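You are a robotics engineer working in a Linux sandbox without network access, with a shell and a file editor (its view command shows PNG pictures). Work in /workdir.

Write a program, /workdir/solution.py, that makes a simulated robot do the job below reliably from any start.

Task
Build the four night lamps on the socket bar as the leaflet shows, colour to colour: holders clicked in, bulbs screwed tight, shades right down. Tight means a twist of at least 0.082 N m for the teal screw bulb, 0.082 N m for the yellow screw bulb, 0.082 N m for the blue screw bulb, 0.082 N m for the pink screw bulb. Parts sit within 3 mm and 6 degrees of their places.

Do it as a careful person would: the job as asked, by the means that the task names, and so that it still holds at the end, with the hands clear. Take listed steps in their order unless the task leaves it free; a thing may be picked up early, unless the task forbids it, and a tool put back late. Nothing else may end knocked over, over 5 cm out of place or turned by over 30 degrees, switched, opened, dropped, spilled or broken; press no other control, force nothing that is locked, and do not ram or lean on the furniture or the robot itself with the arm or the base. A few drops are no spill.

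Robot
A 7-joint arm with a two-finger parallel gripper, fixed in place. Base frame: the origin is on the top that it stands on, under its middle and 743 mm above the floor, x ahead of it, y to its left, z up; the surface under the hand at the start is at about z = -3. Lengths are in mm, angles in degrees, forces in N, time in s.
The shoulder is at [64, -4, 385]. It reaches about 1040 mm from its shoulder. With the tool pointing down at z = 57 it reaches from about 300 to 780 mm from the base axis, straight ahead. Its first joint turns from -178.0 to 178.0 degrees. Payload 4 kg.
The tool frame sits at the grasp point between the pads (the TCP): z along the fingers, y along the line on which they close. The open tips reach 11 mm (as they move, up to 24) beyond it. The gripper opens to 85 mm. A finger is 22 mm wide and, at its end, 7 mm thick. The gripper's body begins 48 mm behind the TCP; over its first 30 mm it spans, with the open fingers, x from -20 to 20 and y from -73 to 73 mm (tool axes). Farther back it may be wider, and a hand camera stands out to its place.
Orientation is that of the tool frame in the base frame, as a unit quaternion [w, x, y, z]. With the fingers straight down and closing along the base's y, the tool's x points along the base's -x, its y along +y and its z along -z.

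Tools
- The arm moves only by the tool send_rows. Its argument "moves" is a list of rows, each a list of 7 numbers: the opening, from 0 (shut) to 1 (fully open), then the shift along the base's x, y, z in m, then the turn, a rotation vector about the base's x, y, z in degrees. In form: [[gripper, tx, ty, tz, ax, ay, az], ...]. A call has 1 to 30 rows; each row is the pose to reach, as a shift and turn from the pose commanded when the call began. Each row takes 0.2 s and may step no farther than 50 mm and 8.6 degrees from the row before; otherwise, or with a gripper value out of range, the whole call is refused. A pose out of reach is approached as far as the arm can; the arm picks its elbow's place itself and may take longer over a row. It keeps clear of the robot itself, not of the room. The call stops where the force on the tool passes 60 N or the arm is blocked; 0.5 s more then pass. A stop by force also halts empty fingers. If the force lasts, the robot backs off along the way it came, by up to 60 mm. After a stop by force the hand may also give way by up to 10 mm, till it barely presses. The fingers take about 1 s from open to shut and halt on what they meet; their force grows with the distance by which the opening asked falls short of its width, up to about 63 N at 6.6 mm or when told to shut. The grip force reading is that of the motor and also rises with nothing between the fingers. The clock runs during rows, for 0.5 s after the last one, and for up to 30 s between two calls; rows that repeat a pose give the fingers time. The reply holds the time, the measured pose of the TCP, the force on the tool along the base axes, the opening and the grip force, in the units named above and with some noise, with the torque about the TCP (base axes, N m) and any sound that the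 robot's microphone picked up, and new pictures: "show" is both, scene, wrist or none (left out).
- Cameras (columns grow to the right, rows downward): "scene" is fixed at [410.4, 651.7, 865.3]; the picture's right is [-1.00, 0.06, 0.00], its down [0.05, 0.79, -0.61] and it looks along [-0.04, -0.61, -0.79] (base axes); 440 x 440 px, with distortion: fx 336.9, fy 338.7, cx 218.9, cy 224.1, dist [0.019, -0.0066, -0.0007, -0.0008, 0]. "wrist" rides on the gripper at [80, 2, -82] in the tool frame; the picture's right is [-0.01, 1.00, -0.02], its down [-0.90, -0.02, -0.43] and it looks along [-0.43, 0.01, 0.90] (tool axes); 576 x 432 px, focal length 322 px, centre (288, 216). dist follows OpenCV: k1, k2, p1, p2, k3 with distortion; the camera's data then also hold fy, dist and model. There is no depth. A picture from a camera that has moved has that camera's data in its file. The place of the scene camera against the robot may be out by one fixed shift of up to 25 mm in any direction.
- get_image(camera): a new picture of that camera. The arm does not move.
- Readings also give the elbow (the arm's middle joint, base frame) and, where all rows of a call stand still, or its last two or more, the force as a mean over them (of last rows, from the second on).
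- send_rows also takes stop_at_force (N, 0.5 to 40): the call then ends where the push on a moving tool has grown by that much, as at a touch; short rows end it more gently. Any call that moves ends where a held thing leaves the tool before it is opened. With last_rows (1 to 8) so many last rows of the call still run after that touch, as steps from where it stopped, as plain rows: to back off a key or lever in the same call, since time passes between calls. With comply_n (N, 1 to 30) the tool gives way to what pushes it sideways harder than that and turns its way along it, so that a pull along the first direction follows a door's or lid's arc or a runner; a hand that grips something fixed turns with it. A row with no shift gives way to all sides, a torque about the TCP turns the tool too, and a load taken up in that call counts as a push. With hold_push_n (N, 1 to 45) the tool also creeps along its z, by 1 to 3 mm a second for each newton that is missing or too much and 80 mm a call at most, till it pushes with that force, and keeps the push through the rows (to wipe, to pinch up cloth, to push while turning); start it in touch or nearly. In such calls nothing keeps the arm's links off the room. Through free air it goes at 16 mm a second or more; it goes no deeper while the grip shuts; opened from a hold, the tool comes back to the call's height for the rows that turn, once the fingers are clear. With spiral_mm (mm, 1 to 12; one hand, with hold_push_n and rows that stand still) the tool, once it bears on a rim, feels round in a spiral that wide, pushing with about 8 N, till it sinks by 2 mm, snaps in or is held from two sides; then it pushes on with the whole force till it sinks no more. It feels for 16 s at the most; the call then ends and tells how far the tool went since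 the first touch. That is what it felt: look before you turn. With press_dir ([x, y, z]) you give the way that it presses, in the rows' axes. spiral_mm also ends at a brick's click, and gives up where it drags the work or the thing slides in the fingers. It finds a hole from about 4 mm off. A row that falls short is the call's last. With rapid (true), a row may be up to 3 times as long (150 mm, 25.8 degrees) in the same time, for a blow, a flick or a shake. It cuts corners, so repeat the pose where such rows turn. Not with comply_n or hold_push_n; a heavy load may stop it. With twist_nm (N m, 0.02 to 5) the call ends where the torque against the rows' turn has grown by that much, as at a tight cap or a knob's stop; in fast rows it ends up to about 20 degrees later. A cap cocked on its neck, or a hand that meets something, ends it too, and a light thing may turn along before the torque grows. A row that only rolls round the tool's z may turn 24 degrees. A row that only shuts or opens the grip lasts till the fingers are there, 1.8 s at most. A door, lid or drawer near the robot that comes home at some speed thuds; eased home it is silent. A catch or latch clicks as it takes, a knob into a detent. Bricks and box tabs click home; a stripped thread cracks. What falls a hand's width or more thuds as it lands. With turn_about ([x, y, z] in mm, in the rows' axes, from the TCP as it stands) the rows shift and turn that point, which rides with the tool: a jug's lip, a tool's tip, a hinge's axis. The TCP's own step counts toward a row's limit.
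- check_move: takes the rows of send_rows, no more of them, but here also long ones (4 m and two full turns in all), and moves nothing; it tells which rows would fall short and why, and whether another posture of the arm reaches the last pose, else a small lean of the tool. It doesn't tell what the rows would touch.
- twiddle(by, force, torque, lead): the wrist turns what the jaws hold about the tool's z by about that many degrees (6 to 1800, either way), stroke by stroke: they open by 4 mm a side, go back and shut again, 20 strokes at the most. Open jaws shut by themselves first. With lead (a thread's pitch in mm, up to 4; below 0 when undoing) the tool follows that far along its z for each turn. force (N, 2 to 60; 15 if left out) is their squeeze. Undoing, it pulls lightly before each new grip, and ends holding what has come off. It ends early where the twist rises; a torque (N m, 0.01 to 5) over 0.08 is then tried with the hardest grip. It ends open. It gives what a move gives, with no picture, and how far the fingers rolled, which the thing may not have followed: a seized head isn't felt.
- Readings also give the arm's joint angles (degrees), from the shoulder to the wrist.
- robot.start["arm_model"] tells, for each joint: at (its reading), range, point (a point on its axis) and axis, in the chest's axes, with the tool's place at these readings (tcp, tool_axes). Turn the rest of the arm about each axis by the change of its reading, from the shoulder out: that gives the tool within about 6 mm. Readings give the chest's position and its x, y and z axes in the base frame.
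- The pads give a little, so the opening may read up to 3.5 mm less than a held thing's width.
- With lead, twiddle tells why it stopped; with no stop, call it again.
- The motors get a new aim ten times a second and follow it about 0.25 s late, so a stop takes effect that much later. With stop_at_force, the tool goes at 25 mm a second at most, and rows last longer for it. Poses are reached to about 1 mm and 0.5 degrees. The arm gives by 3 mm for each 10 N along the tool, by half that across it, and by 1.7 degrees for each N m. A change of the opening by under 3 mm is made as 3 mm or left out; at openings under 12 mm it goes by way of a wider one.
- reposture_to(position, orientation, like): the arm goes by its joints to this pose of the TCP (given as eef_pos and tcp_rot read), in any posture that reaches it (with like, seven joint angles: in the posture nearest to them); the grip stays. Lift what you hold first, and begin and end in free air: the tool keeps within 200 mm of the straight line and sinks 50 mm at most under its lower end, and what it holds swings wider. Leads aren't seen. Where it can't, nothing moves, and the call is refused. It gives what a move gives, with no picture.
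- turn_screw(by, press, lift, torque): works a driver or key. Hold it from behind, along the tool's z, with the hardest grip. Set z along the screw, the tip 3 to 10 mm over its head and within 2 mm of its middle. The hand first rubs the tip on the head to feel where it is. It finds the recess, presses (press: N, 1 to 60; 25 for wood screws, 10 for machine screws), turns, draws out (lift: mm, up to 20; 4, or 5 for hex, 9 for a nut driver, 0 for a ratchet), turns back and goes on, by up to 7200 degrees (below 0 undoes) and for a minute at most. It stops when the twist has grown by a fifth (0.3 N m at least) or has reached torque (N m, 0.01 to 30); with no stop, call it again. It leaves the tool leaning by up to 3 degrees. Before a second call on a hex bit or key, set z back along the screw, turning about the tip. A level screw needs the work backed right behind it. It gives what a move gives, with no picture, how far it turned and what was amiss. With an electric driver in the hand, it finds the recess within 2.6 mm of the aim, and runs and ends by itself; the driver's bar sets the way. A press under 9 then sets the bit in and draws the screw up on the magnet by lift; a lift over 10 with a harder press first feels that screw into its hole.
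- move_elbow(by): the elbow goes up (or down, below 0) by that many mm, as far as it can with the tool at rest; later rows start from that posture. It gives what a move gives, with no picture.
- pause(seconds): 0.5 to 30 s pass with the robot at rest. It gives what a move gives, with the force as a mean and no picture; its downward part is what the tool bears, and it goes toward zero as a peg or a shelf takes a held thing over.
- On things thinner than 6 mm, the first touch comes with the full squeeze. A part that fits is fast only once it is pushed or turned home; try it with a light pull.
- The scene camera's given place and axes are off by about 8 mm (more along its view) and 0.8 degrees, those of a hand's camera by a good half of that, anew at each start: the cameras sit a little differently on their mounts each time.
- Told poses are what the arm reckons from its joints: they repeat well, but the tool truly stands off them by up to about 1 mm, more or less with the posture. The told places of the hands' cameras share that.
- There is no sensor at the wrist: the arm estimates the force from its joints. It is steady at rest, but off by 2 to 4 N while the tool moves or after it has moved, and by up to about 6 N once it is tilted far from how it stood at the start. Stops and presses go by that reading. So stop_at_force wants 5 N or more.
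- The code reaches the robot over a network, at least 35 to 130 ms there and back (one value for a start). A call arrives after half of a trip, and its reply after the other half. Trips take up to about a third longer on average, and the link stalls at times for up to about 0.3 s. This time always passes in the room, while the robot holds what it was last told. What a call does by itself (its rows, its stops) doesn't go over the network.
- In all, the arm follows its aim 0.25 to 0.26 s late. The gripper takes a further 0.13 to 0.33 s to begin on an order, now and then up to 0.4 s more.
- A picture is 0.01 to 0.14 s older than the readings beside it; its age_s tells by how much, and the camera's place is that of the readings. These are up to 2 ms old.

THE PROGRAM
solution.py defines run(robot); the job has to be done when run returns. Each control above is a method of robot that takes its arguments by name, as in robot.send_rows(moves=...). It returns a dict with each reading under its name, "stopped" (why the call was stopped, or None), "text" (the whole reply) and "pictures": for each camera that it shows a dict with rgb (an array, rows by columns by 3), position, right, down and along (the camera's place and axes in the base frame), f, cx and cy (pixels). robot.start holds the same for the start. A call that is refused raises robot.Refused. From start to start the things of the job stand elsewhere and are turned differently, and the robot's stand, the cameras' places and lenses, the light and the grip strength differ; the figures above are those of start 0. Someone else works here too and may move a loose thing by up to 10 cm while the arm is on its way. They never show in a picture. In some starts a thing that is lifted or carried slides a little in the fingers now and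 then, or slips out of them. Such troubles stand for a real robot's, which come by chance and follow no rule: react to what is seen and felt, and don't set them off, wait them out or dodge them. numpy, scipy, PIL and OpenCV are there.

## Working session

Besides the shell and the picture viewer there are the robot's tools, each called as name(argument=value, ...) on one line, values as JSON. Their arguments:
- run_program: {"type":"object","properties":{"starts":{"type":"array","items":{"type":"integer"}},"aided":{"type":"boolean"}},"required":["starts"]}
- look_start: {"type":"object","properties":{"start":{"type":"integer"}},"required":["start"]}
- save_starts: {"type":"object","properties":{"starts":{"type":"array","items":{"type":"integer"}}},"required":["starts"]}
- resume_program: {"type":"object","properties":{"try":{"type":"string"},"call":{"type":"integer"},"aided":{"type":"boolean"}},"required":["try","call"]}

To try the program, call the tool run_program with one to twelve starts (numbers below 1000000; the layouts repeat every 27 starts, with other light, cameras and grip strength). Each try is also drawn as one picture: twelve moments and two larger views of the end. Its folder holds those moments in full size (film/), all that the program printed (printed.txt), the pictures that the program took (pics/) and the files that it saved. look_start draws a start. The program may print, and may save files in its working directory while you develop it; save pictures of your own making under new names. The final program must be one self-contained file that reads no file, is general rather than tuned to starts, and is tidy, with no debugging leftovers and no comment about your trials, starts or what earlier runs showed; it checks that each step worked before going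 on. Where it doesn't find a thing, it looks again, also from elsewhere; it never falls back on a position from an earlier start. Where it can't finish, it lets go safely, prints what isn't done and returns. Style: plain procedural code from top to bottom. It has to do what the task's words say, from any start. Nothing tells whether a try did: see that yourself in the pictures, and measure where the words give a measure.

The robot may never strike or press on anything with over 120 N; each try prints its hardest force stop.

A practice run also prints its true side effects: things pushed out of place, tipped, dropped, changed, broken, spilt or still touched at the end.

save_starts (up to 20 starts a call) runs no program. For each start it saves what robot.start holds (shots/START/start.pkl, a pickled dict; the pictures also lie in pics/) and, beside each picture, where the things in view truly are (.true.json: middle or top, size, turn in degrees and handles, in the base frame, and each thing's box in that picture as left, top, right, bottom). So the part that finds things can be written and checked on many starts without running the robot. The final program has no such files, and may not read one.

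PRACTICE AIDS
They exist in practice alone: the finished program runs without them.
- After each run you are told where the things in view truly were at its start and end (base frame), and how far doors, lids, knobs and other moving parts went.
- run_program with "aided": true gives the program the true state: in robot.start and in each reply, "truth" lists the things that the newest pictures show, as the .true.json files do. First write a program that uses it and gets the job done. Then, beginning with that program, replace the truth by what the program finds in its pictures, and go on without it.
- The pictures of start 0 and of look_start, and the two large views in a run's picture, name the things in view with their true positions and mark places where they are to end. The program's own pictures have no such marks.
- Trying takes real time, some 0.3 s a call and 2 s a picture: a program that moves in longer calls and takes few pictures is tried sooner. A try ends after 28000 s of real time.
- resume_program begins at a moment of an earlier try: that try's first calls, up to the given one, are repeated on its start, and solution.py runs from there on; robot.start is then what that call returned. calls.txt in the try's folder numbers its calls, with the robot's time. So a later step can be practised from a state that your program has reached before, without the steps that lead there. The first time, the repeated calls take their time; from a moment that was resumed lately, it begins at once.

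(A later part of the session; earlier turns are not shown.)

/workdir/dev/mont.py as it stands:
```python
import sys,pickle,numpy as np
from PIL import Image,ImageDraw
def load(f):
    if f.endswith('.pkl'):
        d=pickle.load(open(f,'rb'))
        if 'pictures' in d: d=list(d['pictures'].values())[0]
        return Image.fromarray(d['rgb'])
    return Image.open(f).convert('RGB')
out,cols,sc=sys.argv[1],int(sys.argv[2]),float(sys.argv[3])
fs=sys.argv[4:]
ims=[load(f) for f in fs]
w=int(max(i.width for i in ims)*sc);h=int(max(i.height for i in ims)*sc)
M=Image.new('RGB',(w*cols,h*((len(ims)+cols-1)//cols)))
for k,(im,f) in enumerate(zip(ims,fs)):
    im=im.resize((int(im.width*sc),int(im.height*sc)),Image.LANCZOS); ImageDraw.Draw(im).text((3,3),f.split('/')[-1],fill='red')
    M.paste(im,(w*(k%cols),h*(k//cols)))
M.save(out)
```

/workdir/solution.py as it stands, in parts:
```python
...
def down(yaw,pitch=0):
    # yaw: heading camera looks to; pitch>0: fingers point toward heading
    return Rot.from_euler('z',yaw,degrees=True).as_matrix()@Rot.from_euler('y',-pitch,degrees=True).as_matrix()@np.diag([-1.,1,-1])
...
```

```bash
cd /workdir; head -36 runs/009_start3/printed.txt | cut -c1-110
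```

```text
TEST 0 0 0
    t 23.2 [467.4, 100.2, 86.9] yaw -40.3 F [-1.8, 0.0, 1.0] T [0.02, -0.38, 0.06] 29.1 68.6  
    t 24.4 [467.7, 100.5, 84.6] yaw -40.3 F [-2.4, 1.1, 0.7] T [-0.14, -0.39, 0.11] 29.1 68.2  
    t 25.7 [467.9, 100.5, 81.8] yaw -40.3 F [-1.9, 0.4, 2.5] T [0.05, -0.26, -0.06] 29.1 68.5  
    t 26.9 [468.2, 100.8, 80.1] yaw -40.3 F [-1.1, 0.7, 6.7] T [-0.04, 0.02, 0.04] 29.1 68.3  
   TRUE teal plug-in holder ([468.0, 101.0, 46.0], -130.0, 0)
TEST 1.5 0 0
    t 32.2 [470.7, 100.8, 87.2] yaw -40.2 F [-1.0, 0.6, 1.2] T [-0.01, -0.12, 0.02] 29.1 68.6  
    t 33.4 [470.8, 100.7, 86.5] yaw -40.2 F [-2.3, 0.5, 5.6] T [-0.14, -0.08, 0.09] 29.1 69.3  
    t 34.6 [471.0, 100.8, 86.5] yaw -40.2 F [-2.5, -2.0, 12.0] T [0.12, 0.1, -0.01] 29.1 69.0  
    t 35.8 [471.1, 100.9, 86.5] yaw -40.3 F [-4.1, -2.5, 19.2] T [0.07, 0.19, 0.0] 29.1 68.6  
   TRUE teal plug-in holder ([471.0, 101.0, 52.0], -130.0, 1)
TEST 0 2.5 0
    t 41.1 [468.1, 102.5, 87.1] yaw -40.2 F [-0.8, 0.1, 0.7] T [0.03, -0.15, -0.01] 29.1 68.7  
    t 42.4 [468.1, 102.4, 84.7] yaw -40.4 F [-2.3, 0.2, 2.6] T [-0.18, -0.4, 0.03] 29.1 68.5  
    t 43.6 [467.9, 102.3, 82.1] yaw -40.2 F [-0.8, -2.5, 2.8] T [-0.11, -0.05, -0.06] 29.1 68.2  
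    t 44.8 [467.9, 102.7, 80.3] yaw -40.2 F [-1.9, -3.6, 7.1] T [-0.03, 0.0, 0.02] 29.1 68.8  
   TRUE teal plug-in holder ([468.0, 102.0, 46.0], -130.0, 2)
TEST 0 0 8
    t 50.1 [468.1, 101.2, 86.4] yaw -32.3 F [0.5, -0.3, 1.3] T [0.11, 0.04, 0.19] 29.1 68.2  
    t 51.3 [468.1, 101.7, 85.2] yaw -32.3 F [0.3, 1.3, 4.1] T [-0.17, 0.19, 0.18] 29.1 68.5  
    t 52.5 [468.1, 101.7, 85.1] yaw -32.5 F [-1.3, 0.8, 11.7] T [-0.18, 0.27, 0.13] 29.1 69.1  
    t 53.8 [468.2, 101.7, 85.1] yaw -32.6 F [-2.9, 0.4, 18.5] T [-0.19, 0.36, 0.03] 29.1 68.1  
   TRUE teal plug-in holder ([468.0, 102.0, 51.0], -122.0, 1)
TEST 0 0 14
    t 59.1 [468.3, 100.8, 87.6] yaw -26.3 F [-0.2, 0.8, 2.5] T [-0.07, -0.01, 0.04] 29.1 68.9  
    t 60.3 [468.1, 100.9, 86.3] yaw -26.3 F [-0.6, 1.2, 7.4] T [-0.21, 0.09, 0.05] 29.1 68.5  
    t 61.5 [468.3, 101.0, 86.3] yaw -26.3 F [-2.5, 0.8, 14.8] T [-0.25, 0.26, 0.04] 29.1 68.8  
    t 62.7 [468.4, 101.1, 86.3] yaw -26.5 F [-4.0, 0.7, 21.3] T [-0.32, 0.35, 0.01] 29.1 68.2  
   TRUE teal plug-in holder ([469.0, 101.0, 52.0], -116.0, 1)
TEST 0 0 20
    t 68.0 [468.1, 101.0, 87.5] yaw -20.4 F [-1.0, -1.1, 1.0] T [0.11, -0.21, -0.05] 29.1 69.3  
    t 69.2 [468.1, 101.0, 86.5] yaw -20.4 F [-2.5, -0.7, 5.3] T [0.09, -0.28, 0.0] 29.1 68.6  
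    t 70.5 [468.2, 100.9, 86.5] yaw -20.4 F [-4.2, -1.4, 12.1] T [0.13, -0.19, 0.02] 29.1 68.7  
    t 71.7 [468.3, 100.8, 86.4] yaw -20.4 F [-5.8, -2.2, 19.0] T [0.13, -0.11, 0.04] 29.1 68.7  
   TRUE teal plug-in holder ([469.0, 101.0, 52.0], -110.0, 1)
```

```bash
cd /workdir; mkdir -p src; cat > src/10_base.py <<'E'
"""Builds the four night lamps on the socket bar: holders, then bulbs, then shades.

Lengths are in mm and angles in degrees. A pose is a 4 x 4 matrix in the base frame.
All that is known about the robot and the table lives in one dict, called w.
"""
import cv2
import numpy as np
from scipy.optimize import least_squares
from scipy.spatial.transform import Rotation

COLOURS = ("teal", "yellow", "blue", "pink")
UP = np.array([0.0, 0.0, 1.0])

# The robot.
SHOULDER = np.array([60.0, 0.0, 385.0])
UPPER_ARM, FOREARM, HAND = 420.8, 314.3, 309.5
NEAREST, FARTHEST = 252.0, 728.0
WIDE = 85.0
FINGERS_DOWN = np.diag([1.0, -1.0, -1.0])


class Setback(Exception):
    """A step did not work; whoever catches this looks again and tries anew."""


# ---------------------------------------------------------------- geometry

def unit(v):
    v = np.asarray(v, float)
    return v / np.maximum(np.linalg.norm(v, axis=-1, keepdims=True), 1e-9)


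def heading(angle):
    return np.array([np.cos(np.radians(angle)), np.sin(np.radians(angle)), 0.0])


def bearing(v):
    return np.degrees(np.arctan2(v[1], v[0]))


def wrap(angle, period=360.0):
    return (angle + period / 2) % period - period / 2


def turn(vector):
    return cv2.Rodrigues(np.radians(np.asarray(vector, float)))[0]


def turn_between(a, b):
    """The rotation vector, in base axes, that leads from pose a to pose b."""
    return Rotation.from_matrix(b[:3, :3] @ a[:3, :3].T).as_rotvec(degrees=True)


def angle_between(a, b):
    return np.degrees(np.arccos(np.clip(np.sum(unit(a) * unit(b), axis=-1), -1, 1)))


def swing(a, b):
    """The shortest rotation that lays direction a on direction b."""
    return turn(unit(np.cross(a, b)) * angle_between(a, b))


def pose(position=(0, 0, 0), rotation=None):
    result = np.eye(4)
    result[:3, 3] = position
    if rotation is not None:
        result[:3, :3] = rotation
    return result


def inverse(a):
    return np.linalg.inv(a)


def shifted(a, shift):
    result = a.copy()
    result[..., :3, 3] += shift
    return result


def turned_about(a, point, vector):
    rotation = turn(vector)
    return pose(point - rotation @ point, rotation) @ a


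def place(a, points):
    return np.asarray(points, float) @ a[:3, :3].T + a[:3, 3]


def distance(a, b):
    return np.linalg.norm(a[:3, 3] - b[:3, 3])


def blend(a, b, share):
    return pose(a[:3, 3] + share * (b[:3, 3] - a[:3, 3]), turn(share * turn_between(a, b)) @ a[:3, :3])


E
cat > src/30_space.py <<'E'
# ---------------------------------------------------------------- room for the arm

def fingertip(gap):
    """How far the fingertips reach beyond the TCP at an opening."""
    return np.sqrt(57.15 ** 2 - (gap / 2 - 5.2) ** 2) - 32.5


def pad_points(gap):
    outline = [(x, 0) for x in (-11, -5.5, 0, 5.5, 11)] + [(x, z) for x in (-11, 11) for z in (6, 12, 19, 27, 37)]
    return np.array([(x, side * (gap / 2 + y), fingertip(gap) - z, 0.0)
                     for x, z in outline for y in (0, 7.5) for side in (-1, 1)])


def hand_balls(w, gap):
    """The hand behind the pads as balls (x, y, z, radius) in the tool frame."""
    half, tip = gap / 2, fingertip(gap)
    inner = np.linspace((half + 7.6, tip - 44.5), (13.2, -77.5), 4)[:3]
    outer = np.linspace((half + 25.6, tip - 51), (55 + 7 * gap / WIDE, -63 - 24 * gap / WIDE), 3)
    balls = [(0, 0, -100, 38), (0, 0, -125, 42), (-43, 0, -115, 24), (-43, 0, -140, 24)]
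    balls += [(0, 0, z, 48) for z in (-165, -200, -235, -270, -310)]
    balls += [(58, y, -158, 22) for y in (-30, 0, 30)]
    balls.append((*place(w["mount"], (0, 0, -22)), 27))
    for side in (-1, 1):
        balls += [(x, side * y, z, 8) for y, z in inner for x in (-12, 12)]
        balls += [(x, side * y, z, 8) for y, z in outer for x in (-7, 7)]
        balls.append((0, side * 22, -87, 26))
    return np.array(balls, float)


def block(frame, low, high, is_round=False):
    """An obstacle: a box in a frame, or the cylinder along z that fills it."""
    low, high = np.asarray(low, float), np.asarray(high, float)
    return frame @ pose((low + high) / 2), (high - low) / 2, is_round


def room_at(points, obstacles):
    """Each point's distance from the nearest obstacle, negative inside one."""
    room = np.full(points.shape[:-1], 1e3)
    for frame, half, is_round in obstacles:
        local = np.abs((points - frame[:3, 3]) @ frame[:3, :3])
        z = local[..., 2] - half[2]
        if is_round:
            x, y = np.hypot(local[..., 0], local[..., 1]) - half[0], -1e3
        else:
            x, y = local[..., 0] - half[0], local[..., 1] - half[1]
        outside = np.sqrt(np.maximum(x, 0) ** 2 + np.maximum(y, 0) ** 2 + np.maximum(z, 0) ** 2)
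        room = np.minimum(room, outside + np.minimum(np.maximum(np.maximum(x, y), z), 0))
    return room


def room_for(poses, balls, obstacles):
    """For each pose, the least room that a set of balls riding on it has."""
    poses = np.asarray(poses).reshape(-1, 4, 4)
    centres = balls[:, :3] @ poses[:, :3, :3].transpose(0, 2, 1) + poses[:, None, :3, 3]
    return (room_at(centres, obstacles) - balls[:, 3]).min(axis=1)


def posture(tools):
    """For tool poses, with the elbow up: stretch, wrist bend, wrist twist, wrist and forearm direction."""
    tools = np.asarray(tools).reshape(-1, 4, 4)
    wrist = tools[:, :3, 3] - HAND * tools[:, :3, 2]
    span = wrist - SHOULDER
    stretch = np.linalg.norm(span, axis=1)
    outward = unit(span * (1, 1, 0))
    corner = np.clip((stretch ** 2 + FOREARM ** 2 - UPPER_ARM ** 2) / (2 * stretch * FOREARM), -1, 1)
    slope = (np.arcsin(span[:, 2] / stretch) - np.arccos(corner))[:, None]
    forearm = outward * np.cos(slope) + UP * np.sin(slope)
    back = UP * np.cos(slope) - outward * np.sin(slope)
    relative = np.stack([back, np.cross(forearm, back), forearm], axis=1) @ tools[:, :3, :3]
    bend = np.degrees(np.arccos(np.clip(relative[:, 2, 2], -1, 1)))
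    twist = np.degrees(np.arctan2(relative[:, 1, 0] - relative[:, 0, 1], relative[:, 0, 0] + relative[:, 1, 1]))
    return stretch, bend, twist, wrist, forearm


def strain(tools):
    """How awkward tool poses are for the arm: 0 when easy, infinite when out of reach."""
    stretch, bend, twist, wrist, _ = posture(tools)
    sweep = bearing((wrist - SHOULDER).T)
    radius = np.linalg.norm((wrist - SHOULDER)[:, :2], axis=1)
    cost = (np.abs(twist) / 100) ** 4 + np.maximum(0, stretch - 690) / 30 + np.maximum(0, 275 - stretch) / 25
    reached = ((stretch > NEAREST) & (stretch < FARTHEST) & (radius > 190) & (bend < 110)
               & (np.abs(twist) < 150) & (sweep > -140) & (sweep < 95))
    return np.where(reached, cost, np.inf)


def arm_room(w, tools, gap, obstacles):
    """For each tool pose, the room left for the hand's body and the forearm."""
    wrist, forearm = posture(tools)[3:]
    along = wrist[:, None] - forearm[:, None] * np.array([60.0, 120.0, 180.0])[:, None]
    return np.minimum(room_for(tools, hand_balls(w, gap), obstacles), room_at(along, obstacles).min(axis=1) - 55)


def total_room(w, tools, gap, obstacles):
    """The room left for all that moves, with what the fingers hold."""
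    room = np.minimum(arm_room(w, tools, gap, obstacles), room_for(tools, pad_points(gap), obstacles))
    if w["held"]:
        room = np.minimum(room, room_for(np.asarray(tools) @ w["in_hand"], part_balls(w, w["held"][0]), obstacles))
    return room


def to_polar(tool):
    """A tool pose as the wrist's sweep and radius, the TCP's height, the lean and the spin."""
    span = tool[:3, 3] - HAND * tool[:3, 2] - SHOULDER
    local = turn(-UP * bearing(span)) @ tool[:3, :3]
    lean = unit(np.cross(-UP, local[:, 2])) * angle_between(-UP, local[:, 2])
    spin = bearing(turn(-lean) @ local[:, 0])
    return np.array([bearing(span), np.hypot(span[0], span[1]), tool[2, 3], lean[0], lean[1], spin])


def from_polar(polar):
    sweep, radius, height, lean_x, lean_y, spin = polar
    rotation = turn(UP * sweep) @ turn((lean_x, lean_y, 0)) @ turn(UP * spin) @ FINGERS_DOWN
    position = SHOULDER + radius * heading(sweep) + HAND * rotation[:, 2]
    return pose((position[0], position[1], height), rotation)


def arc(w, start, goal):
    """A path round the robot's column on which the last joint keeps inside its range."""
    a, b = to_polar(start), to_polar(goal)
    wound = w["joints"][4] + w["joints"][6]
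    a[5] = wound + wrap(a[5] - wound)
    b[5] = wrap(b[5] + posture(goal)[2][0]) - posture(goal)[2][0]
    count = int(np.max(np.abs(b - a) / (3, 20, 20, 4, 4, 8))) + 2
    return [from_polar(polar) for polar in np.linspace(a, b, count)]


def line(start, goal):
    count = int(max(distance(start, goal) / 15, np.linalg.norm(turn_between(start, goal)) / 4)) + 2
    return [blend(start, goal, share) for share in np.linspace(0, 1, count)]


def raised(tool, height):
    """The pose lifted to a height, and drawn in or pushed out as far as the arm needs it."""
    if height <= tool[2, 3]:
        return tool
    polar = to_polar(tool)
    polar[2] = height
    rise = height - HAND * tool[2, 2] - SHOULDER[2]
    polar[1] = np.clip(polar[1], np.sqrt(max((NEAREST + 1) ** 2 - rise ** 2, 0)),
                       np.sqrt((FARTHEST - 1) ** 2 - rise ** 2))
    return from_polar(polar)


def route(w, goal, gap):
    """The lowest free way to a pose, as legs: up, across and down."""
    start, obstacles = w["aim"], surroundings(w)
    margins = np.minimum(total_room(w, [start, goal], gap, obstacles) - 2.5, 8)
    for height in np.arange(min(start[2, 3], goal[2, 3]), 480, 20):
        high_start, high_goal = raised(start, height), raised(goal, height)
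        legs = [line(start, high_start), arc(w, high_start, high_goal), line(high_goal, goal)]
        if all(total_room(w, leg, gap, obstacles).min() > margin
               for leg, margin in zip((legs[1], legs[0], legs[2]), (16, *margins))):
            return legs
    return None


E
cat > src/40_motion.py <<'E'
# ---------------------------------------------------------------- moving

def note(w, reply):
    """Keeps the readings of a reply."""
    q = reply["tcp_rot"]
    w["tool"] = pose(reply["eef_pos"], Rotation.from_quat([q[1], q[2], q[3], q[0]]).as_matrix())
    w["gap"], w["joints"], w["reply"] = reply["finger_gap"], reply["joint angles"], reply
    w["force"] = np.array(reply["force"], float)
    w["heard"] += str(reply.get("heard", ""))
    return reply


def as_rows(w, poses):
    return [[float(np.clip(w["opening"] / WIDE, 0, 1)), *((p[:3, 3] - w["aim"][:3, 3]) / 1000).tolist(),
             *turn_between(w["aim"], p).tolist()] for p in poses]


def send(w, poses, **options):
    """Runs through poses, one to a row, and keeps track of the commanded pose."""
    for first in range(0, len(poses), 30):
        batch = poses[first:first + 30]
        reply = note(w, w["robot"].send_rows(moves=as_rows(w, batch), **options))
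        if reply["stopped"] or "hold_push_n" in options:
            w["aim"] = w["tool"]
            break
        w["aim"] = batch[-1]
    LOG(w, "send", len(poses), options)  #DEV
    return reply


def paced(path, pace):
    """Spreads rows along a path, at most pace mm apart, with a soft start and stop."""
    steps = [max(distance(a, b) / pace, np.linalg.norm(turn_between(a, b)) / 8.0) for a, b in zip(path, path[1:])]
    marks = np.concatenate([[0], np.cumsum(steps)])
    if marks[-1] < 1e-3:
        return []
    speeds = np.ones(int(np.ceil(marks[-1] + 1.1)))
    speeds[0], speeds[-1] = 0.5, 0.4
    where = np.interp(np.cumsum(speeds) / speeds.sum() * marks[-1], marks, np.arange(len(path)))
    index = np.minimum(where.astype(int), len(path) - 2)
    return [blend(path[i], path[i + 1], at - i) for i, at in zip(index, where)]


def agree(w):
    """In free air the tool stands where it is commanded: evens out any drift between the two."""
    drifted = distance(w["aim"], w["tool"]) > 1.8 or np.linalg.norm(turn_between(w["aim"], w["tool"])) > 1
    w["aim"] = blend(w["aim"], w["tool"], 1.0 if drifted else 0.35)


def slide(w, goal, pace=12.0, **options):
    """Moves the tool along a straight line."""
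    return send(w, paced([w["aim"], goal], pace) or [goal], **options)


def set_opening(w, opening):
    w["opening"] = opening
    return send(w, [w["aim"]])


def within_reach(w, path):
    """Asks the arm whether it can follow a path from where it stands."""
    picks = np.unique(np.linspace(0, len(path) - 1, 28).round().astype(int))
    try:
        answer = w["robot"].check_move(moves=as_rows(w, [path[i] for i in picks]))
    except w["robot"].Refused:
        return False
    if "fall short" in answer["text"]: LOG(w, answer["text"])  #DEV
    return "fall short" not in answer["text"]


def travel(w, goal, opening=None):
    """Takes the tool to a pose through free air."""
    if opening is not None:
        w["opening"] = opening
    legs = route(w, goal, max(w["gap"], w["opening"]))
    if legs is None:
        raise Setback("no free way for the arm")
    rows = [row for leg in legs for row in paced(leg, 28.0 if w["held"] else 42.0)] + [goal]
    reply = send(w, rows)
    agree(w)
    if reply["stopped"] or distance(w["tool"], goal) > 12 or np.linalg.norm(turn_between(w["tool"], goal)) > 4:
        raise Setback("the arm did not get there (%s)" % (reply["stopped"] or "out of reach"))


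def viewpoints(w, target, direction, span):
    """Tool poses from which the camera sees a point from about that direction, the best first."""
    sight = unit((-0.25, 0, 1))
    tools, costs = [], []
    for leaning in [direction] + [unit(direction + 0.2 * heading(a)) for a in range(0, 360, 60)]:
        for extra in (0, 35, 80, 150):
            for spin in range(0, 360, 20):
                rotation = swing(-UP, -leaning) @ turn(UP * spin) @ FINGERS_DOWN @ swing(sight, UP)
                tools.append(pose(target + leaning * (span + extra) - rotation @ w["mount"][:3, 3], rotation))
                costs.append(extra / 30 + angle_between(leaning, direction) / 8)
    tools = np.array(tools)
    change = np.degrees(np.arccos(np.clip((np.sum(tools[:, :3, :3] * w["aim"][:3, :3], axis=(1, 2)) - 1) / 2, -1, 1)))
    costs = costs + strain(tools) + change / 90 + (angle_between(tools[:, :3, 2], -UP) / 40) ** 2
    costs[total_room(w, tools, WIDE, surroundings(w)) < 18] = np.inf
    return [tools[i] for i in np.argsort(costs) if np.isfinite(costs[i])]


def view(w, target, direction=UP, span=185.0):
    """Goes to look at a point and returns the picture."""
    for tool in viewpoints(w, target, unit(direction), span)[:24:3]:
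        legs = route(w, tool, WIDE)
        if legs and within_reach(w, sum(legs, [])):
            travel(w, tool, WIDE)
            return picture(w)
    raise Setback("no place to look from")


E
cat > dev/devlog.py <<'E'

import pickle as _pk, time as _tm, zlib as _zl
_T0=_tm.time(); _N=[0]
def LOG(w,*a):
    if a and a[0]=='send':
        r=w['reply']
        print('    . t%.0f n%d'%(r['time_s'],a[1]),a[2] or '',r['eef_pos'],'e',np.round(w['tool'][:3,3]-w['aim'][:3,3],1),'J',[int(j) for j in w['joints']],'F',r['force'],'g',r['finger_gap'],r['gripper_force'],r.get('heard') or '',r['stopped'] or '')
    else:
        print('  # [%.0f|%.0f|p%d]'%(w['reply']['time_s'],_tm.time()-_T0,_N[0]),*[np.round(x,2) if isinstance(x,(np.ndarray,float)) else x for x in a])
def KEEP(w,reply):
    _N[0]+=1
    c={k:v for k,v in reply['pictures']['wrist'].items()}
    c['rgb']=cv2.imencode('.png',c['rgb'])[1]
    _pk.dump(dict(cam=c,truth=reply.get('truth'),tool=w['tool'],gap=w['gap'],held=w['held'],in_hand=w.get('in_hand'),fix=w.get('fix'),scale=w.get('scale')),open('p%03d.pkl'%_N[0],'wb'))
    w['truth']={**w.get('truth',{}),**{x['name']:x for x in reply.get('truth') or []}}
    return _N[0]
E
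cat > dev/collect.py <<'E'
def picture(w):
    r=w['robot'].get_image(camera='wrist'); return KEEP(w,r)
def tpose(x):
    return pose(x['centre'],turn(UP*x['yaw']))
def surroundings(w):
    o=[block(pose(),(-2000,-2000,-100),(2000,2000,0)),block(pose(),(-100,-135,0),(135,220,115))]
    for n,x in w.get('truth',{}).items():
        h=np.array(x['size'])/2
        if 'leaflet' in n:
            f=tpose(x)@pose((0,-h[1],-h[2]),turn((60,0,0)))
            o.append(block(f,(-h[0],0,-150),(h[0],h[2]*2/0.86,5)))
        elif any(k in n for k in('shade','holder','bulb','bar')): o.append(block(tpose(x),-h,h))
    return o
def run(robot):
    w=dict(robot=robot,heard='',held=None,opening=WIDE)
    note(w,robot.start); w['aim']=w['tool']; c=robot.start['pictures']['wrist']
    w['mount']=inverse(w['tool'])@pose(c['position'],np.array([c['right'],c['down'],c['along']]).T)
    w['truth']={x['name']:x for x in robot.start['truth']}
    slide(w,raised(w['aim'],390),40)
    for a in np.arange(80,-101,-22.5):
        send(w,paced(arc(w,w['aim'],from_polar((a,350,410,-8,-8,70))),42)+[from_polar((a,350,410,-8,-8,70))]); agree(w); picture(w)
    T=w['truth']; B=tpose(T['socket bar']); s=T['socket bar']['size'][0]/390
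    for x,d,span in [(-60,(0,0,1),260),(-100,(-.5,0,1),170),(0,(.45,0.1,1),170),(-50,(0,0.4,1),170),(-90,(0,-.4,1),170),(60,(0,.1,1),160)]:
        try: LOG(w,'bar',view(w,place(B,(x,0,16*s)),B[:3,:3]@d,span))
        except Setback as e: LOG(w,e)
    names=sorted([n for n in T if any(k in n for k in('mini shade','holder','screw bulb'))],key=lambda n:-bearing(np.array(T[n]['centre'])-SHOULDER))
    for n in names:
        p=np.array(w['truth'][n]['centre']); side=heading(bearing(p-SHOULDER)+90)
        if T[n]['tilt']>40: side=heading(T[n]['yaw'])
        for k in (1,-1):
            try: LOG(w,n,view(w,p,UP+k*0.38*side,210 if 'shade' in n else 175))
            except Setback as e: LOG(w,n,e)
E
cat src/10_base.py dev/devlog.py src/30_space.py src/40_motion.py dev/collect.py > solution.py; python3 -c "
import solution as s,numpy as np
for sp in (0,60,-60):
    t=s.from_polar((30,450,100,0,0,sp)); print(s.posture(t)[:3], s.to_polar(t))
t=s.pose((306,305,353.6),np.diag([-1.,1,-1])); print(s.to_polar(t),s.posture(t)[:3])
"
```

```text
(array([450.66645094]), array([29.25740273]), array([-2.5268262e-15])) [ 3.00000000e+01  4.50000000e+02  1.00000000e+02  0.00000000e+00
 -0.00000000e+00  4.26113529e-16]
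(array([450.66645094]), array([29.25740273]), array([-60.])) [ 30. 450. 100.   0.  -0.  60.]
(array([450.66645094]), array([29.25740273]), array([60.])) [ 30. 450. 100.   0.  -0. -60.]
[ 51.11183194 391.84308084 353.6          0.          -0.
 128.88816806] (array([480.50037461]), array([65.70894936]), array([-128.88816806]))
```

run_program(starts=[1,14,26], aided=true)

```text
start 1: the program ran to its end; ended at 114 s after 109 calls; force stops 0; side effects: none; picture: runs/010_start1/film.png
truly, at the start (base frame, mm): socket bar middle [286.0, 154.0, 14.0], turned -94.0 degrees; teal mini shade middle [263.0, -286.0, 38.0], turned -56.0 degrees; yellow mini shade middle [182.0, -146.0, 38.0], turned -103.0 degrees; blue mini shade middle [111.0, -341.0, 29.0], turned -5.0 degrees; pink mini shade middle [307.0, -211.0, 38.0], turned 7.0 degrees; teal plug-in holder middle [297.0, 405.0, 34.0], turned -100.0 degrees; teal screw bulb middle [350.0, 545.0, 11.0], turned 117.0 degrees; yellow plug-in holder middle [412.0, 384.0, 34.0], turned 80.0 degrees; yellow screw bulb middle [254.0, 493.0, 34.0], turned -97.0 degrees; blue plug-in holder middle [153.0, 401.0, 18.0], turned -64.0 degrees; blue screw bulb middle [426.0, 462.0, 34.0], turned -112.0 degrees; pink plug-in holder middle [355.0, 394.0, 34.0], turned -100.0 degrees; pink screw bulb middle [283.0, 454.0, 20.0], turned 176.0 degrees; bulb board middle [333.0, 438.0, 12.0], turned -100.0 degrees
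truly, at the end (base frame, mm): socket bar middle [286.0, 154.0, 14.0], turned -94.0 degrees; teal mini shade middle [263.0, -286.0, 38.0], turned -56.0 degrees; yellow mini shade middle [182.0, -146.0, 38.0], turned -103.0 degrees; blue mini shade middle [111.0, -341.0, 29.0], turned -5.0 degrees; pink mini shade middle [307.0, -211.0, 38.0], turned 7.0 degrees; blue plug-in holder middle [153.0, 401.0, 18.0], turned -64.0 degrees; blue screw bulb middle [426.0, 462.0, 34.0], turned -112.0 degrees; shade board middle [232.0, -205.0, 4.0], turned -99.0 degrees; stick bundle middle [120.0, -643.0, 7.0], turned -15.0 degrees
.3] J [77, 39, 4, 124, 67, 16, -57] F [0.3, -0.5, 0.3] g 85.3 0.0  
  # [69|73|p24] teal plug-in holder 24
    . t72 n10  [278.8, 353.5, 115.9] e [0.3 0.3 0.2] J [20, 46, -34, 123, 35, 8, -40] F [0.7, -0.3, 1.6] g 85.3 0.1  
  # [72|76|p25] teal plug-in holder 25
    . t74 n8  [303.2, 361.5, 111.4] e [ 0.2 -0.1  0.2] J [78, 42, 10, 120, 58, 18, -64] F [0.0, -0.6, -0.2] g 85.3 0.1  
  # [74|79|p26] pink plug-in holder 26
    . t77 n8  [334.5, 339.2, 113.7] e [ 0.2 -0.4  0.2] J [11, 49, -36, 119, 33, 11, -30] F [0.5, 0.0, 1.3] g 85.3 0.0  
  # [77|82|p27] pink plug-in holder 27
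    . t80 n8  [374.7, 430.6, 111.2] e [ 0.3  0.3 -0.5] J [62, 48, -5, 100, 52, 32, -48] F [-0.1, 0.5, -1.0] g 85.3 0.1  
  # [80|85|p28] blue screw bulb 28
    . t82 n8  [404.6, 407.5, 112.1] e [-0.1  0.4 -0.9] J [14, 55, -38, 100, 26, 23, -22] F [0.6, 0.8, 1.8] g 85.3 0.0  
  # [82|87|p29] blue screw bulb 29
    . t85 n8  [361.1, 353.7, 113.3] e [-0.4 -0.4  0.1] J [65, 43, 3, 114, 55, 21, -52] F [-1.0, 0.6, -1.2] g 85.3 0.1  
  # [85|90|p30] yellow plug-in holder 30
    . t87 n8  [389.4, 328.0, 111.6] e [0.2 0.3 0.1] J [4, 52, -38, 113, 30, 15, -20] F [-0.2, 0.8, 1.2] g 85.3 0.0  
  # [87|93|p31] yellow plug-in holder 31
    . t93 n22  [281.0, -196.8, 163.0] e [-0.6  0.1 -0.3] J [-45, 25, -16, 139, 57, 19, -3] F [-0.2, -1.5, 0.0] g 85.3 0.0  
  # [93|98|p32] pink mini shade 32
    . t96 n10  [228.0, -221.7, 138.3] e [ 0.6 -0.5 -0.1] J [-118, 48, -47, 137, 26, 13, 31] F [0.6, 0.8, 1.1] g 85.3 0.1  
  # [96|101|p33] pink mini shade 33
    . t99 n12  [195.3, -155.9, 166.0] e [ 0.3 -0.6  0.4] J [-61, 31, -39, 139, 48, 40, 19] F [-0.6, -0.7, 0.4] g 85.3 0.1  
  # [99|104|p34] yellow mini shade 34
    . t102 n12  [108.5, -170.6, 140.5] e [-0.4 -0.  -0.4] J [-137, 46, -44, 138, 21, 28, 53] F [1.6, 0.8, 0.4] g 85.3 0.0  
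  # [102|107|p35] yellow mini shade 35
    . t105 n9  [241.5, -260.1, 162.8] e [0.2 0.3 0.7] J [-54, 26, -11, 136, 54, 19, -6] F [-1.3, -1.9, -0.9] g 85.3 0.0  
  # [105|111|p36] teal mini shade 36
    . t108 n10  [186.2, -272.2, 141.0] e [-0.3 -0.2  0.6] J [-126, 46, -46, 135, 22, 11, 25] F [0.1, -0.4, -1.5] g 85.3 0.0  
  # [108|114|p37] teal mini shade 37
    . t111 n8  [100.3, -315.0, 154.3] e [-0.4 -0.4 -0.1] J [-79, 27, -7, 135, 48, 17, 8] F [-0.4, -1.7, -0.4] g 85.3 0.0  
  # [111|116|p38] blue mini shade 38
    . t114 n10  [43.1, -296.9, 129.3] e [-0.3  0.1  0.2] J [-154, 49, -44, 134, 19, 12, 37] F [0.1, -0.1, -1.2] g 85.3 0.0  
  # [114|120|p39] blue mini shade 39

start 14: the program crashed; ended at 118 s after 107 calls; force stops 0; side effects: none; picture: runs/010_start14/film.png
truly, at the start (base frame, mm): socket bar middle [231.0, 184.0, 6.0], turned -90.0 degrees; teal mini shade middle [298.0, -335.0, 22.0], turned -33.0 degrees; yellow mini shade middle [182.0, -104.0, 30.0], turned -100.0 degrees; blue mini shade middle [180.0, -317.0, 22.0], turned -105.0 degrees; pink mini shade middle [307.0, -126.0, 30.0], turned 31.0 degrees; teal plug-in holder middle [212.0, 454.0, 26.0], turned -92.0 degrees; teal screw bulb middle [307.0, 564.0, 12.0], turned -67.0 degrees; yellow plug-in holder middle [407.0, 414.0, 11.0], turned -27.0 degrees; yellow screw bulb middle [157.0, 536.0, 26.0], turned -111.0 degrees; blue plug-in holder middle [154.0, 456.0, 26.0], turned -92.0 degrees; blue screw bulb middle [385.0, 567.0, 4.0], turned 123.0 degrees; pink plug-in holder middle [271.0, 452.0, 26.0], turned -92.0 degrees; pink screw bulb middle [227.0, 607.0, 4.0], turned 24.0 degrees; night lamp leaflet middle [453.0, 164.0, 115.0], turned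 -91.0 degrees
truly, at the end (base frame, mm): socket bar middle [231.0, 184.0, 6.0], turned -90.0 degrees; teal mini shade middle [298.0, -335.0, 22.0], turned -33.0 degrees; yellow mini shade middle [182.0, -104.0, 30.0], turned -100.0 degrees; blue mini shade middle [180.0, -317.0, 22.0], turned -105.0 degrees; pink mini shade middle [307.0, -126.0, 30.0], turned 31.0 degrees; teal plug-in holder middle [212.0, 454.0, 26.0], turned -92.0 degrees; teal screw bulb middle [307.0, 564.0, 12.0], turned -67.0 degrees; yellow plug-in holder middle [407.0, 414.0, 11.0], turned -27.0 degrees; yellow screw bulb middle [157.0, 536.0, 26.0], turned -111.0 degrees; blue plug-in holder middle [154.0, 456.0, 26.0], turned -92.0 degrees; blue screw bulb middle [385.0, 567.0, 4.0], turned 123.0 degrees; pink plug-in holder middle [271.0, 452.0, 26.0], turned -92.0 degrees; pink screw bulb middle [227.0, 607.0, 4.0], turned 24.0 degrees; shade board middle [239.0, -163.0, -4.0], turned -96.0 degrees; stick bundle middle [155.0, -600.0, -1.0], turned -8.0 degrees; brown mailer left inner wall middle [108.0, -722.0, -7.0], turned to 0.0 degrees (shut 90.0, open 0.0)
truly, parts that move: brown mailer left inner wall turns from 90 (shut) to 0 (open) degrees: 0 at the start, 0 to 0 on the way, 0 at the end
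29
    . t86 n13  [368.8, 412.7, 101.3] e [0.7 0.3 0. ] J [49, 50, -7, 91, 11, 38, -62] F [0.9, -0.4, 0.0] g 85.0 0.0  
  # [86|91|p30] yellow plug-in holder 30
    . t89 n9  [340.7, 386.7, 77.4] e [ 0.5  0.  -0.4] J [90, 53, 28, 115, 42, 8, -73] F [1.7, 0.9, 0.5] g 85.0 0.0  
  # [89|95|p31] yellow plug-in holder 31
    . t95 n26  [299.0, -137.8, 157.9] e [-1.3  0.5  0.5] J [-17, 25, 6, 137, 14, 17, 69] F [1.9, -1.1, 2.1] g 85.0 0.1  
  # [95|100|p32] pink mini shade 32
    . t98 n10  [236.6, -182.3, 120.7] e [ 0.5 -0.3 -0.2] J [-99, 47, -28, 132, -17, 22, 111] F [3.4, 1.8, 3.2] g 85.0 0.2  
  # [98|103|p33] pink mini shade 33
    . t101 n10  [207.1, -122.8, 154.6] e [0.6 0.7 0.3] J [-21, 27, 4, 140, 17, 27, 67] F [0.9, -1.2, 2.6] g 85.0 0.1  
  # [101|106|p34] yellow mini shade 34
  # [101|107|p34] would fall short: row 22 (row 22: joint 4 at its end (1 is at the shoulder); short by 2.0 mm and 117.0 degrees; another posture of the arm reaches the last pose)
    . t108 n29  [220.3, -134.2, 148.7] e [-0.2 -0.4  0.1] J [-15, 41, 51, 133, -45, 51, -53] F [1.6, 1.1, 4.0] g 85.0 0.1  
  # [108|113|p35] yellow mini shade 35
    . t112 n16  [299.6, -262.6, 127.4] e [ 0.1 -0.1 -0.3] J [4, 45, 42, 132, -16, 8, -14] F [0.9, 0.9, 0.0] g 85.0 0.0  
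  # [112|117|p36] teal mini shade 36
    . t115 n9  [250.7, -302.1, 136.9] e [-0.3  0.4  0.2] J [-86, 35, -17, 132, -53, 9, 42] F [2.4, 0.2, 0.1] g 85.0 0.2  
  # [115|120|p37] teal mini shade 37
    . t118 n14  [163.2, -303.7, 148.5] e [0.1 0.3 0.1] J [-52, 29, 15, 134, 1, 13, 65] F [0.5, -1.5, 0.9] g 85.0 0.0  
  # [118|123|p38] blue mini shade 38
Traceback (most recent call last):
  File "solution.py", line 411, in run
    try: LOG(w,n,view(w,p,UP+k*0.38*side,210 if 'shade' in n else 175))
                 ~~~~^^^^^^^^^^^^^^^^^^^^^^^^^^^^^^^^^^^^^^^^^^^^^^^^^
  File "solution.py", line 373, in view
    for tool in viewpoints(w, target, unit(direction), span)[:24:3]:
                ~~~~~~~~~~^^^^^^^^^^^^^^^^^^^^^^^^^^^^^^^^^^
  File "solution.py", line 367, in viewpoints
    costs[total_room(w, tools, WIDE, surroundings(w)) < 18] = np.inf
                                     ~~~~~~~~~~~~^^^
  File "solution.py", line 388, in surroundings
    h=np.array(x['size'])/2
               ~^^^^^^^^
KeyError: 'size'

start 26: the program ran to its end; ended at 112 s after 110 calls; force stops 0; side effects: none; picture: runs/010_start26/film.png
truly, at the start (base frame, mm): socket bar middle [394.0, -20.0, 5.0], turned -136.0 degrees; teal mini shade middle [115.0, -438.0, 25.0], turned -114.0 degrees; yellow mini shade middle [137.0, -220.0, 29.0], turned -139.0 degrees; blue mini shade middle [60.0, -333.0, 29.0], turned -77.0 degrees; pink mini shade middle [199.0, -305.0, 29.0], turned 160.0 degrees; teal plug-in holder middle [575.0, 206.0, 18.0], turned -175.0 degrees; teal screw bulb middle [712.0, 226.0, 3.0], turned 146.0 degrees; yellow plug-in holder middle [606.0, 36.0, 9.0], turned 97.0 degrees; yellow screw bulb middle [573.0, 258.0, 25.0], turned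 -48.0 degrees; blue plug-in holder middle [518.0, 203.0, 24.0], turned -135.0 degrees; blue screw bulb middle [768.0, 101.0, 3.0], turned 12.0 degrees; pink plug-in holder middle [599.0, 122.0, 24.0], turned -135.0 degrees; pink screw bulb middle [634.0, 310.0, 3.0], turned 90.0 degrees; bulb board middle [607.0, 170.0, 3.0], turned -135.0 degrees; night lamp leaflet middle [553.0, -228.0, 117.0], turned -135.0 degrees
truly, at the end (base frame, mm): socket bar middle [394.0, -20.0, 5.0], turned -136.0 degrees; teal mini shade middle [115.0, -438.0, 25.0], turned -114.0 degrees; yellow mini shade middle [137.0, -220.0, 29.0], turned -139.0 degrees; blue mini shade middle [60.0, -333.0, 29.0], turned -77.0 degrees; pink mini shade middle [199.0, -305.0, 29.0], turned 160.0 degrees; teal plug-in holder middle [575.0, 206.0, 18.0], turned -175.0 degrees; teal screw bulb middle [712.0, 226.0, 3.0], turned 146.0 degrees; yellow plug-in holder middle [606.0, 36.0, 9.0], turned 97.0 degrees; yellow screw bulb middle [573.0, 258.0, 25.0], turned -48.0 degrees; blue plug-in holder middle [518.0, 203.0, 24.0], turned -135.0 degrees; blue screw bulb middle [768.0, 101.0, 3.0], turned 12.0 degrees; pink plug-in holder middle [599.0, 122.0, 24.0], turned -135.0 degrees; shade board middle [144.0, -296.0, -5.0], turned -135.0 degrees
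, -28, 55, 11, 59, 3] F [-1.9, -2.4, -0.3] g 85.3 0.2  
  # [68|75|p25] teal screw bulb 25
    . t71 n8  [552.3, 111.0, 106.4] e [-0.4 -0.  -0.4] J [23, 45, 2, 107, 41, 22, -17] F [-0.4, -1.4, -0.8] g 85.3 0.1  
  # [71|78|p26] pink plug-in holder 26
    . t74 n10  [549.4, 89.3, 98.7] e [ 0.2 -0.7 -0.2] J [-22, 52, -30, 107, 12, 16, -10] F [-1.1, -1.1, -0.5] g 85.3 0.2  
  # [74|81|p27] pink plug-in holder 27
    . t76 n7  [742.3, 102.9, 94.6] e [-0.1  0.2 -0.4] J [8, 81, -9, 16, 12, 88, -11] F [0.1, -1.5, -0.4] g 85.3 0.1  
  # [76|84|p28] blue screw bulb 28
    . t79 n8  [689.2, 91.5, 55.2] e [ 0.4  0.2 -0.2] J [15, 58, 9, 102, 18, -16, -32] F [-0.2, 0.9, -0.7] g 85.3 0.1  
  # [79|87|p29] blue screw bulb 29
    . t83 n12  [552.0, 41.3, 87.2] e [ 0.4  0.6 -0.1] J [29, 48, 18, 111, 27, 12, -21] F [1.1, -1.0, -1.6] g 85.3 0.0  
  # [83|90|p30] yellow plug-in holder 30
    . t85 n8  [553.4, 4.3, 82.3] e [-0.   0.4  0.4] J [-34, 55, -32, 106, 12, 16, 2] F [0.1, -1.2, -0.2] g 85.3 0.0  
  # [85|93|p31] yellow plug-in holder 31
    . t89 n15  [182.1, -291.7, 153.1] e [-0.4  0.1  0.4] J [-62, 27, -3, 135, 40, 15, 21] F [1.2, -0.3, -2.1] g 85.3 0.1  
  # [89|97|p32] pink mini shade 32
    . t92 n10  [118.3, -288.8, 123.3] e [-0.2 -0.4 -0.5] J [-139, 50, -42, 133, 13, 12, 50] F [0.5, 0.9, 0.3] g 85.3 0.2  
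  # [92|100|p33] pink mini shade 33
    . t96 n14  [138.1, -245.1, 152.0] e [0.2 0.2 0.1] J [-87, 31, -31, 134, 46, 32, 55] F [-2.5, -2.1, -1.8] g 85.3 0.1  
  # [96|103|p34] yellow mini shade 34
  # [96|104|p34] would fall short: row 23 (row 23: joint 6, 7 at its end (1 is at the shoulder); short by 2.0 mm and 11.0 degrees; another posture of the arm reaches the last pose)
    . t100 n16  [59.5, -204.3, 126.6] e [ 0.1 -0.   0.2] J [-152, 47, -35, 138, 3, 20, 54] F [0.6, -1.4, -1.4] g 85.3 0.1  
  # [100|108|p35] yellow mini shade 35
    . t102 n10  [111.7, -400.7, 144.4] e [ 0.4 -0.3 -0.2] J [-65, 34, 9, 124, 28, 15, 9] F [-2.0, -1.9, -0.8] g 85.3 0.1  
  # [102|111|p36] teal mini shade 36
    . t105 n10  [61.3, -388.9, 127.5] e [-0.2 -0.3  0.3] J [-135, 46, -36, 124, 0, 11, 26] F [0.1, -0.4, -1.8] g 85.3 0.1  
  # [105|114|p37] teal mini shade 37
    . t109 n12  [49.5, -318.1, 153.5] e [0.3 0.2 0.4] J [-88, 27, -5, 134, 38, 17, 27] F [-0.2, -0.5, 0.0] g 85.3 0.0  
  # [109|117|p38] blue mini shade 38
    . t112 n10  [-9.8, -287.0, 122.6] e [ 0.1 -0.1  0.1] J [-163, 50, -42, 132, 10, 15, 58] F [1.2, 1.2, -0.3] g 85.3 0.0  
  # [112|120|p39] blue mini shade 39
```

```bash
cd /workdir; cat > dev/devlog.py <<'E'

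import pickle as _pk, time as _tm
_T0=_tm.time(); _N=[0]; _F=[None]
def _out(*a):
    if _F[0] is None: _F[0]=open('log.txt','w')
    print(*a,file=_F[0],flush=True)
def LOG(w,*a):
    if a and isinstance(a[0],str) and a[0]=='send':
        r=w['reply']
        _out('    . t%.0f n%d'%(r['time_s'],a[1]),a[2] or '',r['eef_pos'],'e',np.round(w['tool'][:3,3]-w['aim'][:3,3],1),'J',[int(j) for j in w['joints']],'F',r['force'],'g',r['finger_gap'],r['gripper_force'],r.get('heard') or '',r['stopped'] or '')
    else:
        _out('  # [%.0f|%.0f|p%d]'%(w['reply']['time_s'] if 'reply' in w else 0,_tm.time()-_T0,_N[0]),*[np.round(x,2) if isinstance(x,(np.ndarray,float)) else x for x in a])
def KEEP(w,reply):
    _N[0]+=1
    c={k:v for k,v in reply['pictures']['wrist'].items()}
    c['rgb']=cv2.imencode('.png',c['rgb'])[1]
    _pk.dump(dict(cam=c,truth=reply.get('truth'),tool=w['tool'],gap=w['gap'],held=w['held'],in_hand=w.get('in_hand'),state={k:v for k,v in w.items() if k not in('robot','reply','truth','shots','table')}),open('p%03d.pkl'%_N[0],'wb'))
    w['truth']={**w.get('truth',{}),**{x['name']:x for x in reply.get('truth') or [] if 'size' in x}}
    return _N[0]
E
python3 - <<'E'
import re
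s=open('/workdir/dev/mont.py').read()
s=s.replace("if 'pictures' in d:","if 'cam' in d:\n            import cv2; return Image.fromarray(cv2.imdecode(d['cam']['rgb'],1))\n        if 'pictures' in d:")
open('/workdir/dev/mont.py','w').write(s)
E
python3 dev/mont.py view/a.png 3 0.8 runs/010_start14/p00[1-9].pkl; python3 dev/mont.py view/b.png 3 1 runs/010_start1/p0{20,21,22}.pkl runs/010_start26/p0{22,23,30}.pkl; grep '#' runs/010_start1/printed.txt | head -16; df -h /workdir | tail -1; du -sh runs/010_start1
```

```text
  # [26|29|p10] bar 10
  # [29|32|p11] bar 11
  # [33|36|p12] bar 12
  # [35|39|p13] bar 13
  # [39|43|p14] bar 14
  # [43|46|p15] bar 15
  # [46|50|p16] blue plug-in holder 16
  # [50|53|p17] blue plug-in holder 17
  # [52|55|p18] yellow screw bulb 18
  # [54|58|p19] yellow screw bulb 19
  # [58|62|p20] pink screw bulb 20
  # [61|65|p21] pink screw bulb 21
  # [63|67|p22] teal screw bulb 22
  # [66|70|p23] teal screw bulb 23
  # [69|73|p24] teal plug-in holder 24
  # [72|76|p25] teal plug-in holder 25
/dev/vda        252G  1.6G   80G   2% /
28M	runs/010_start1
```

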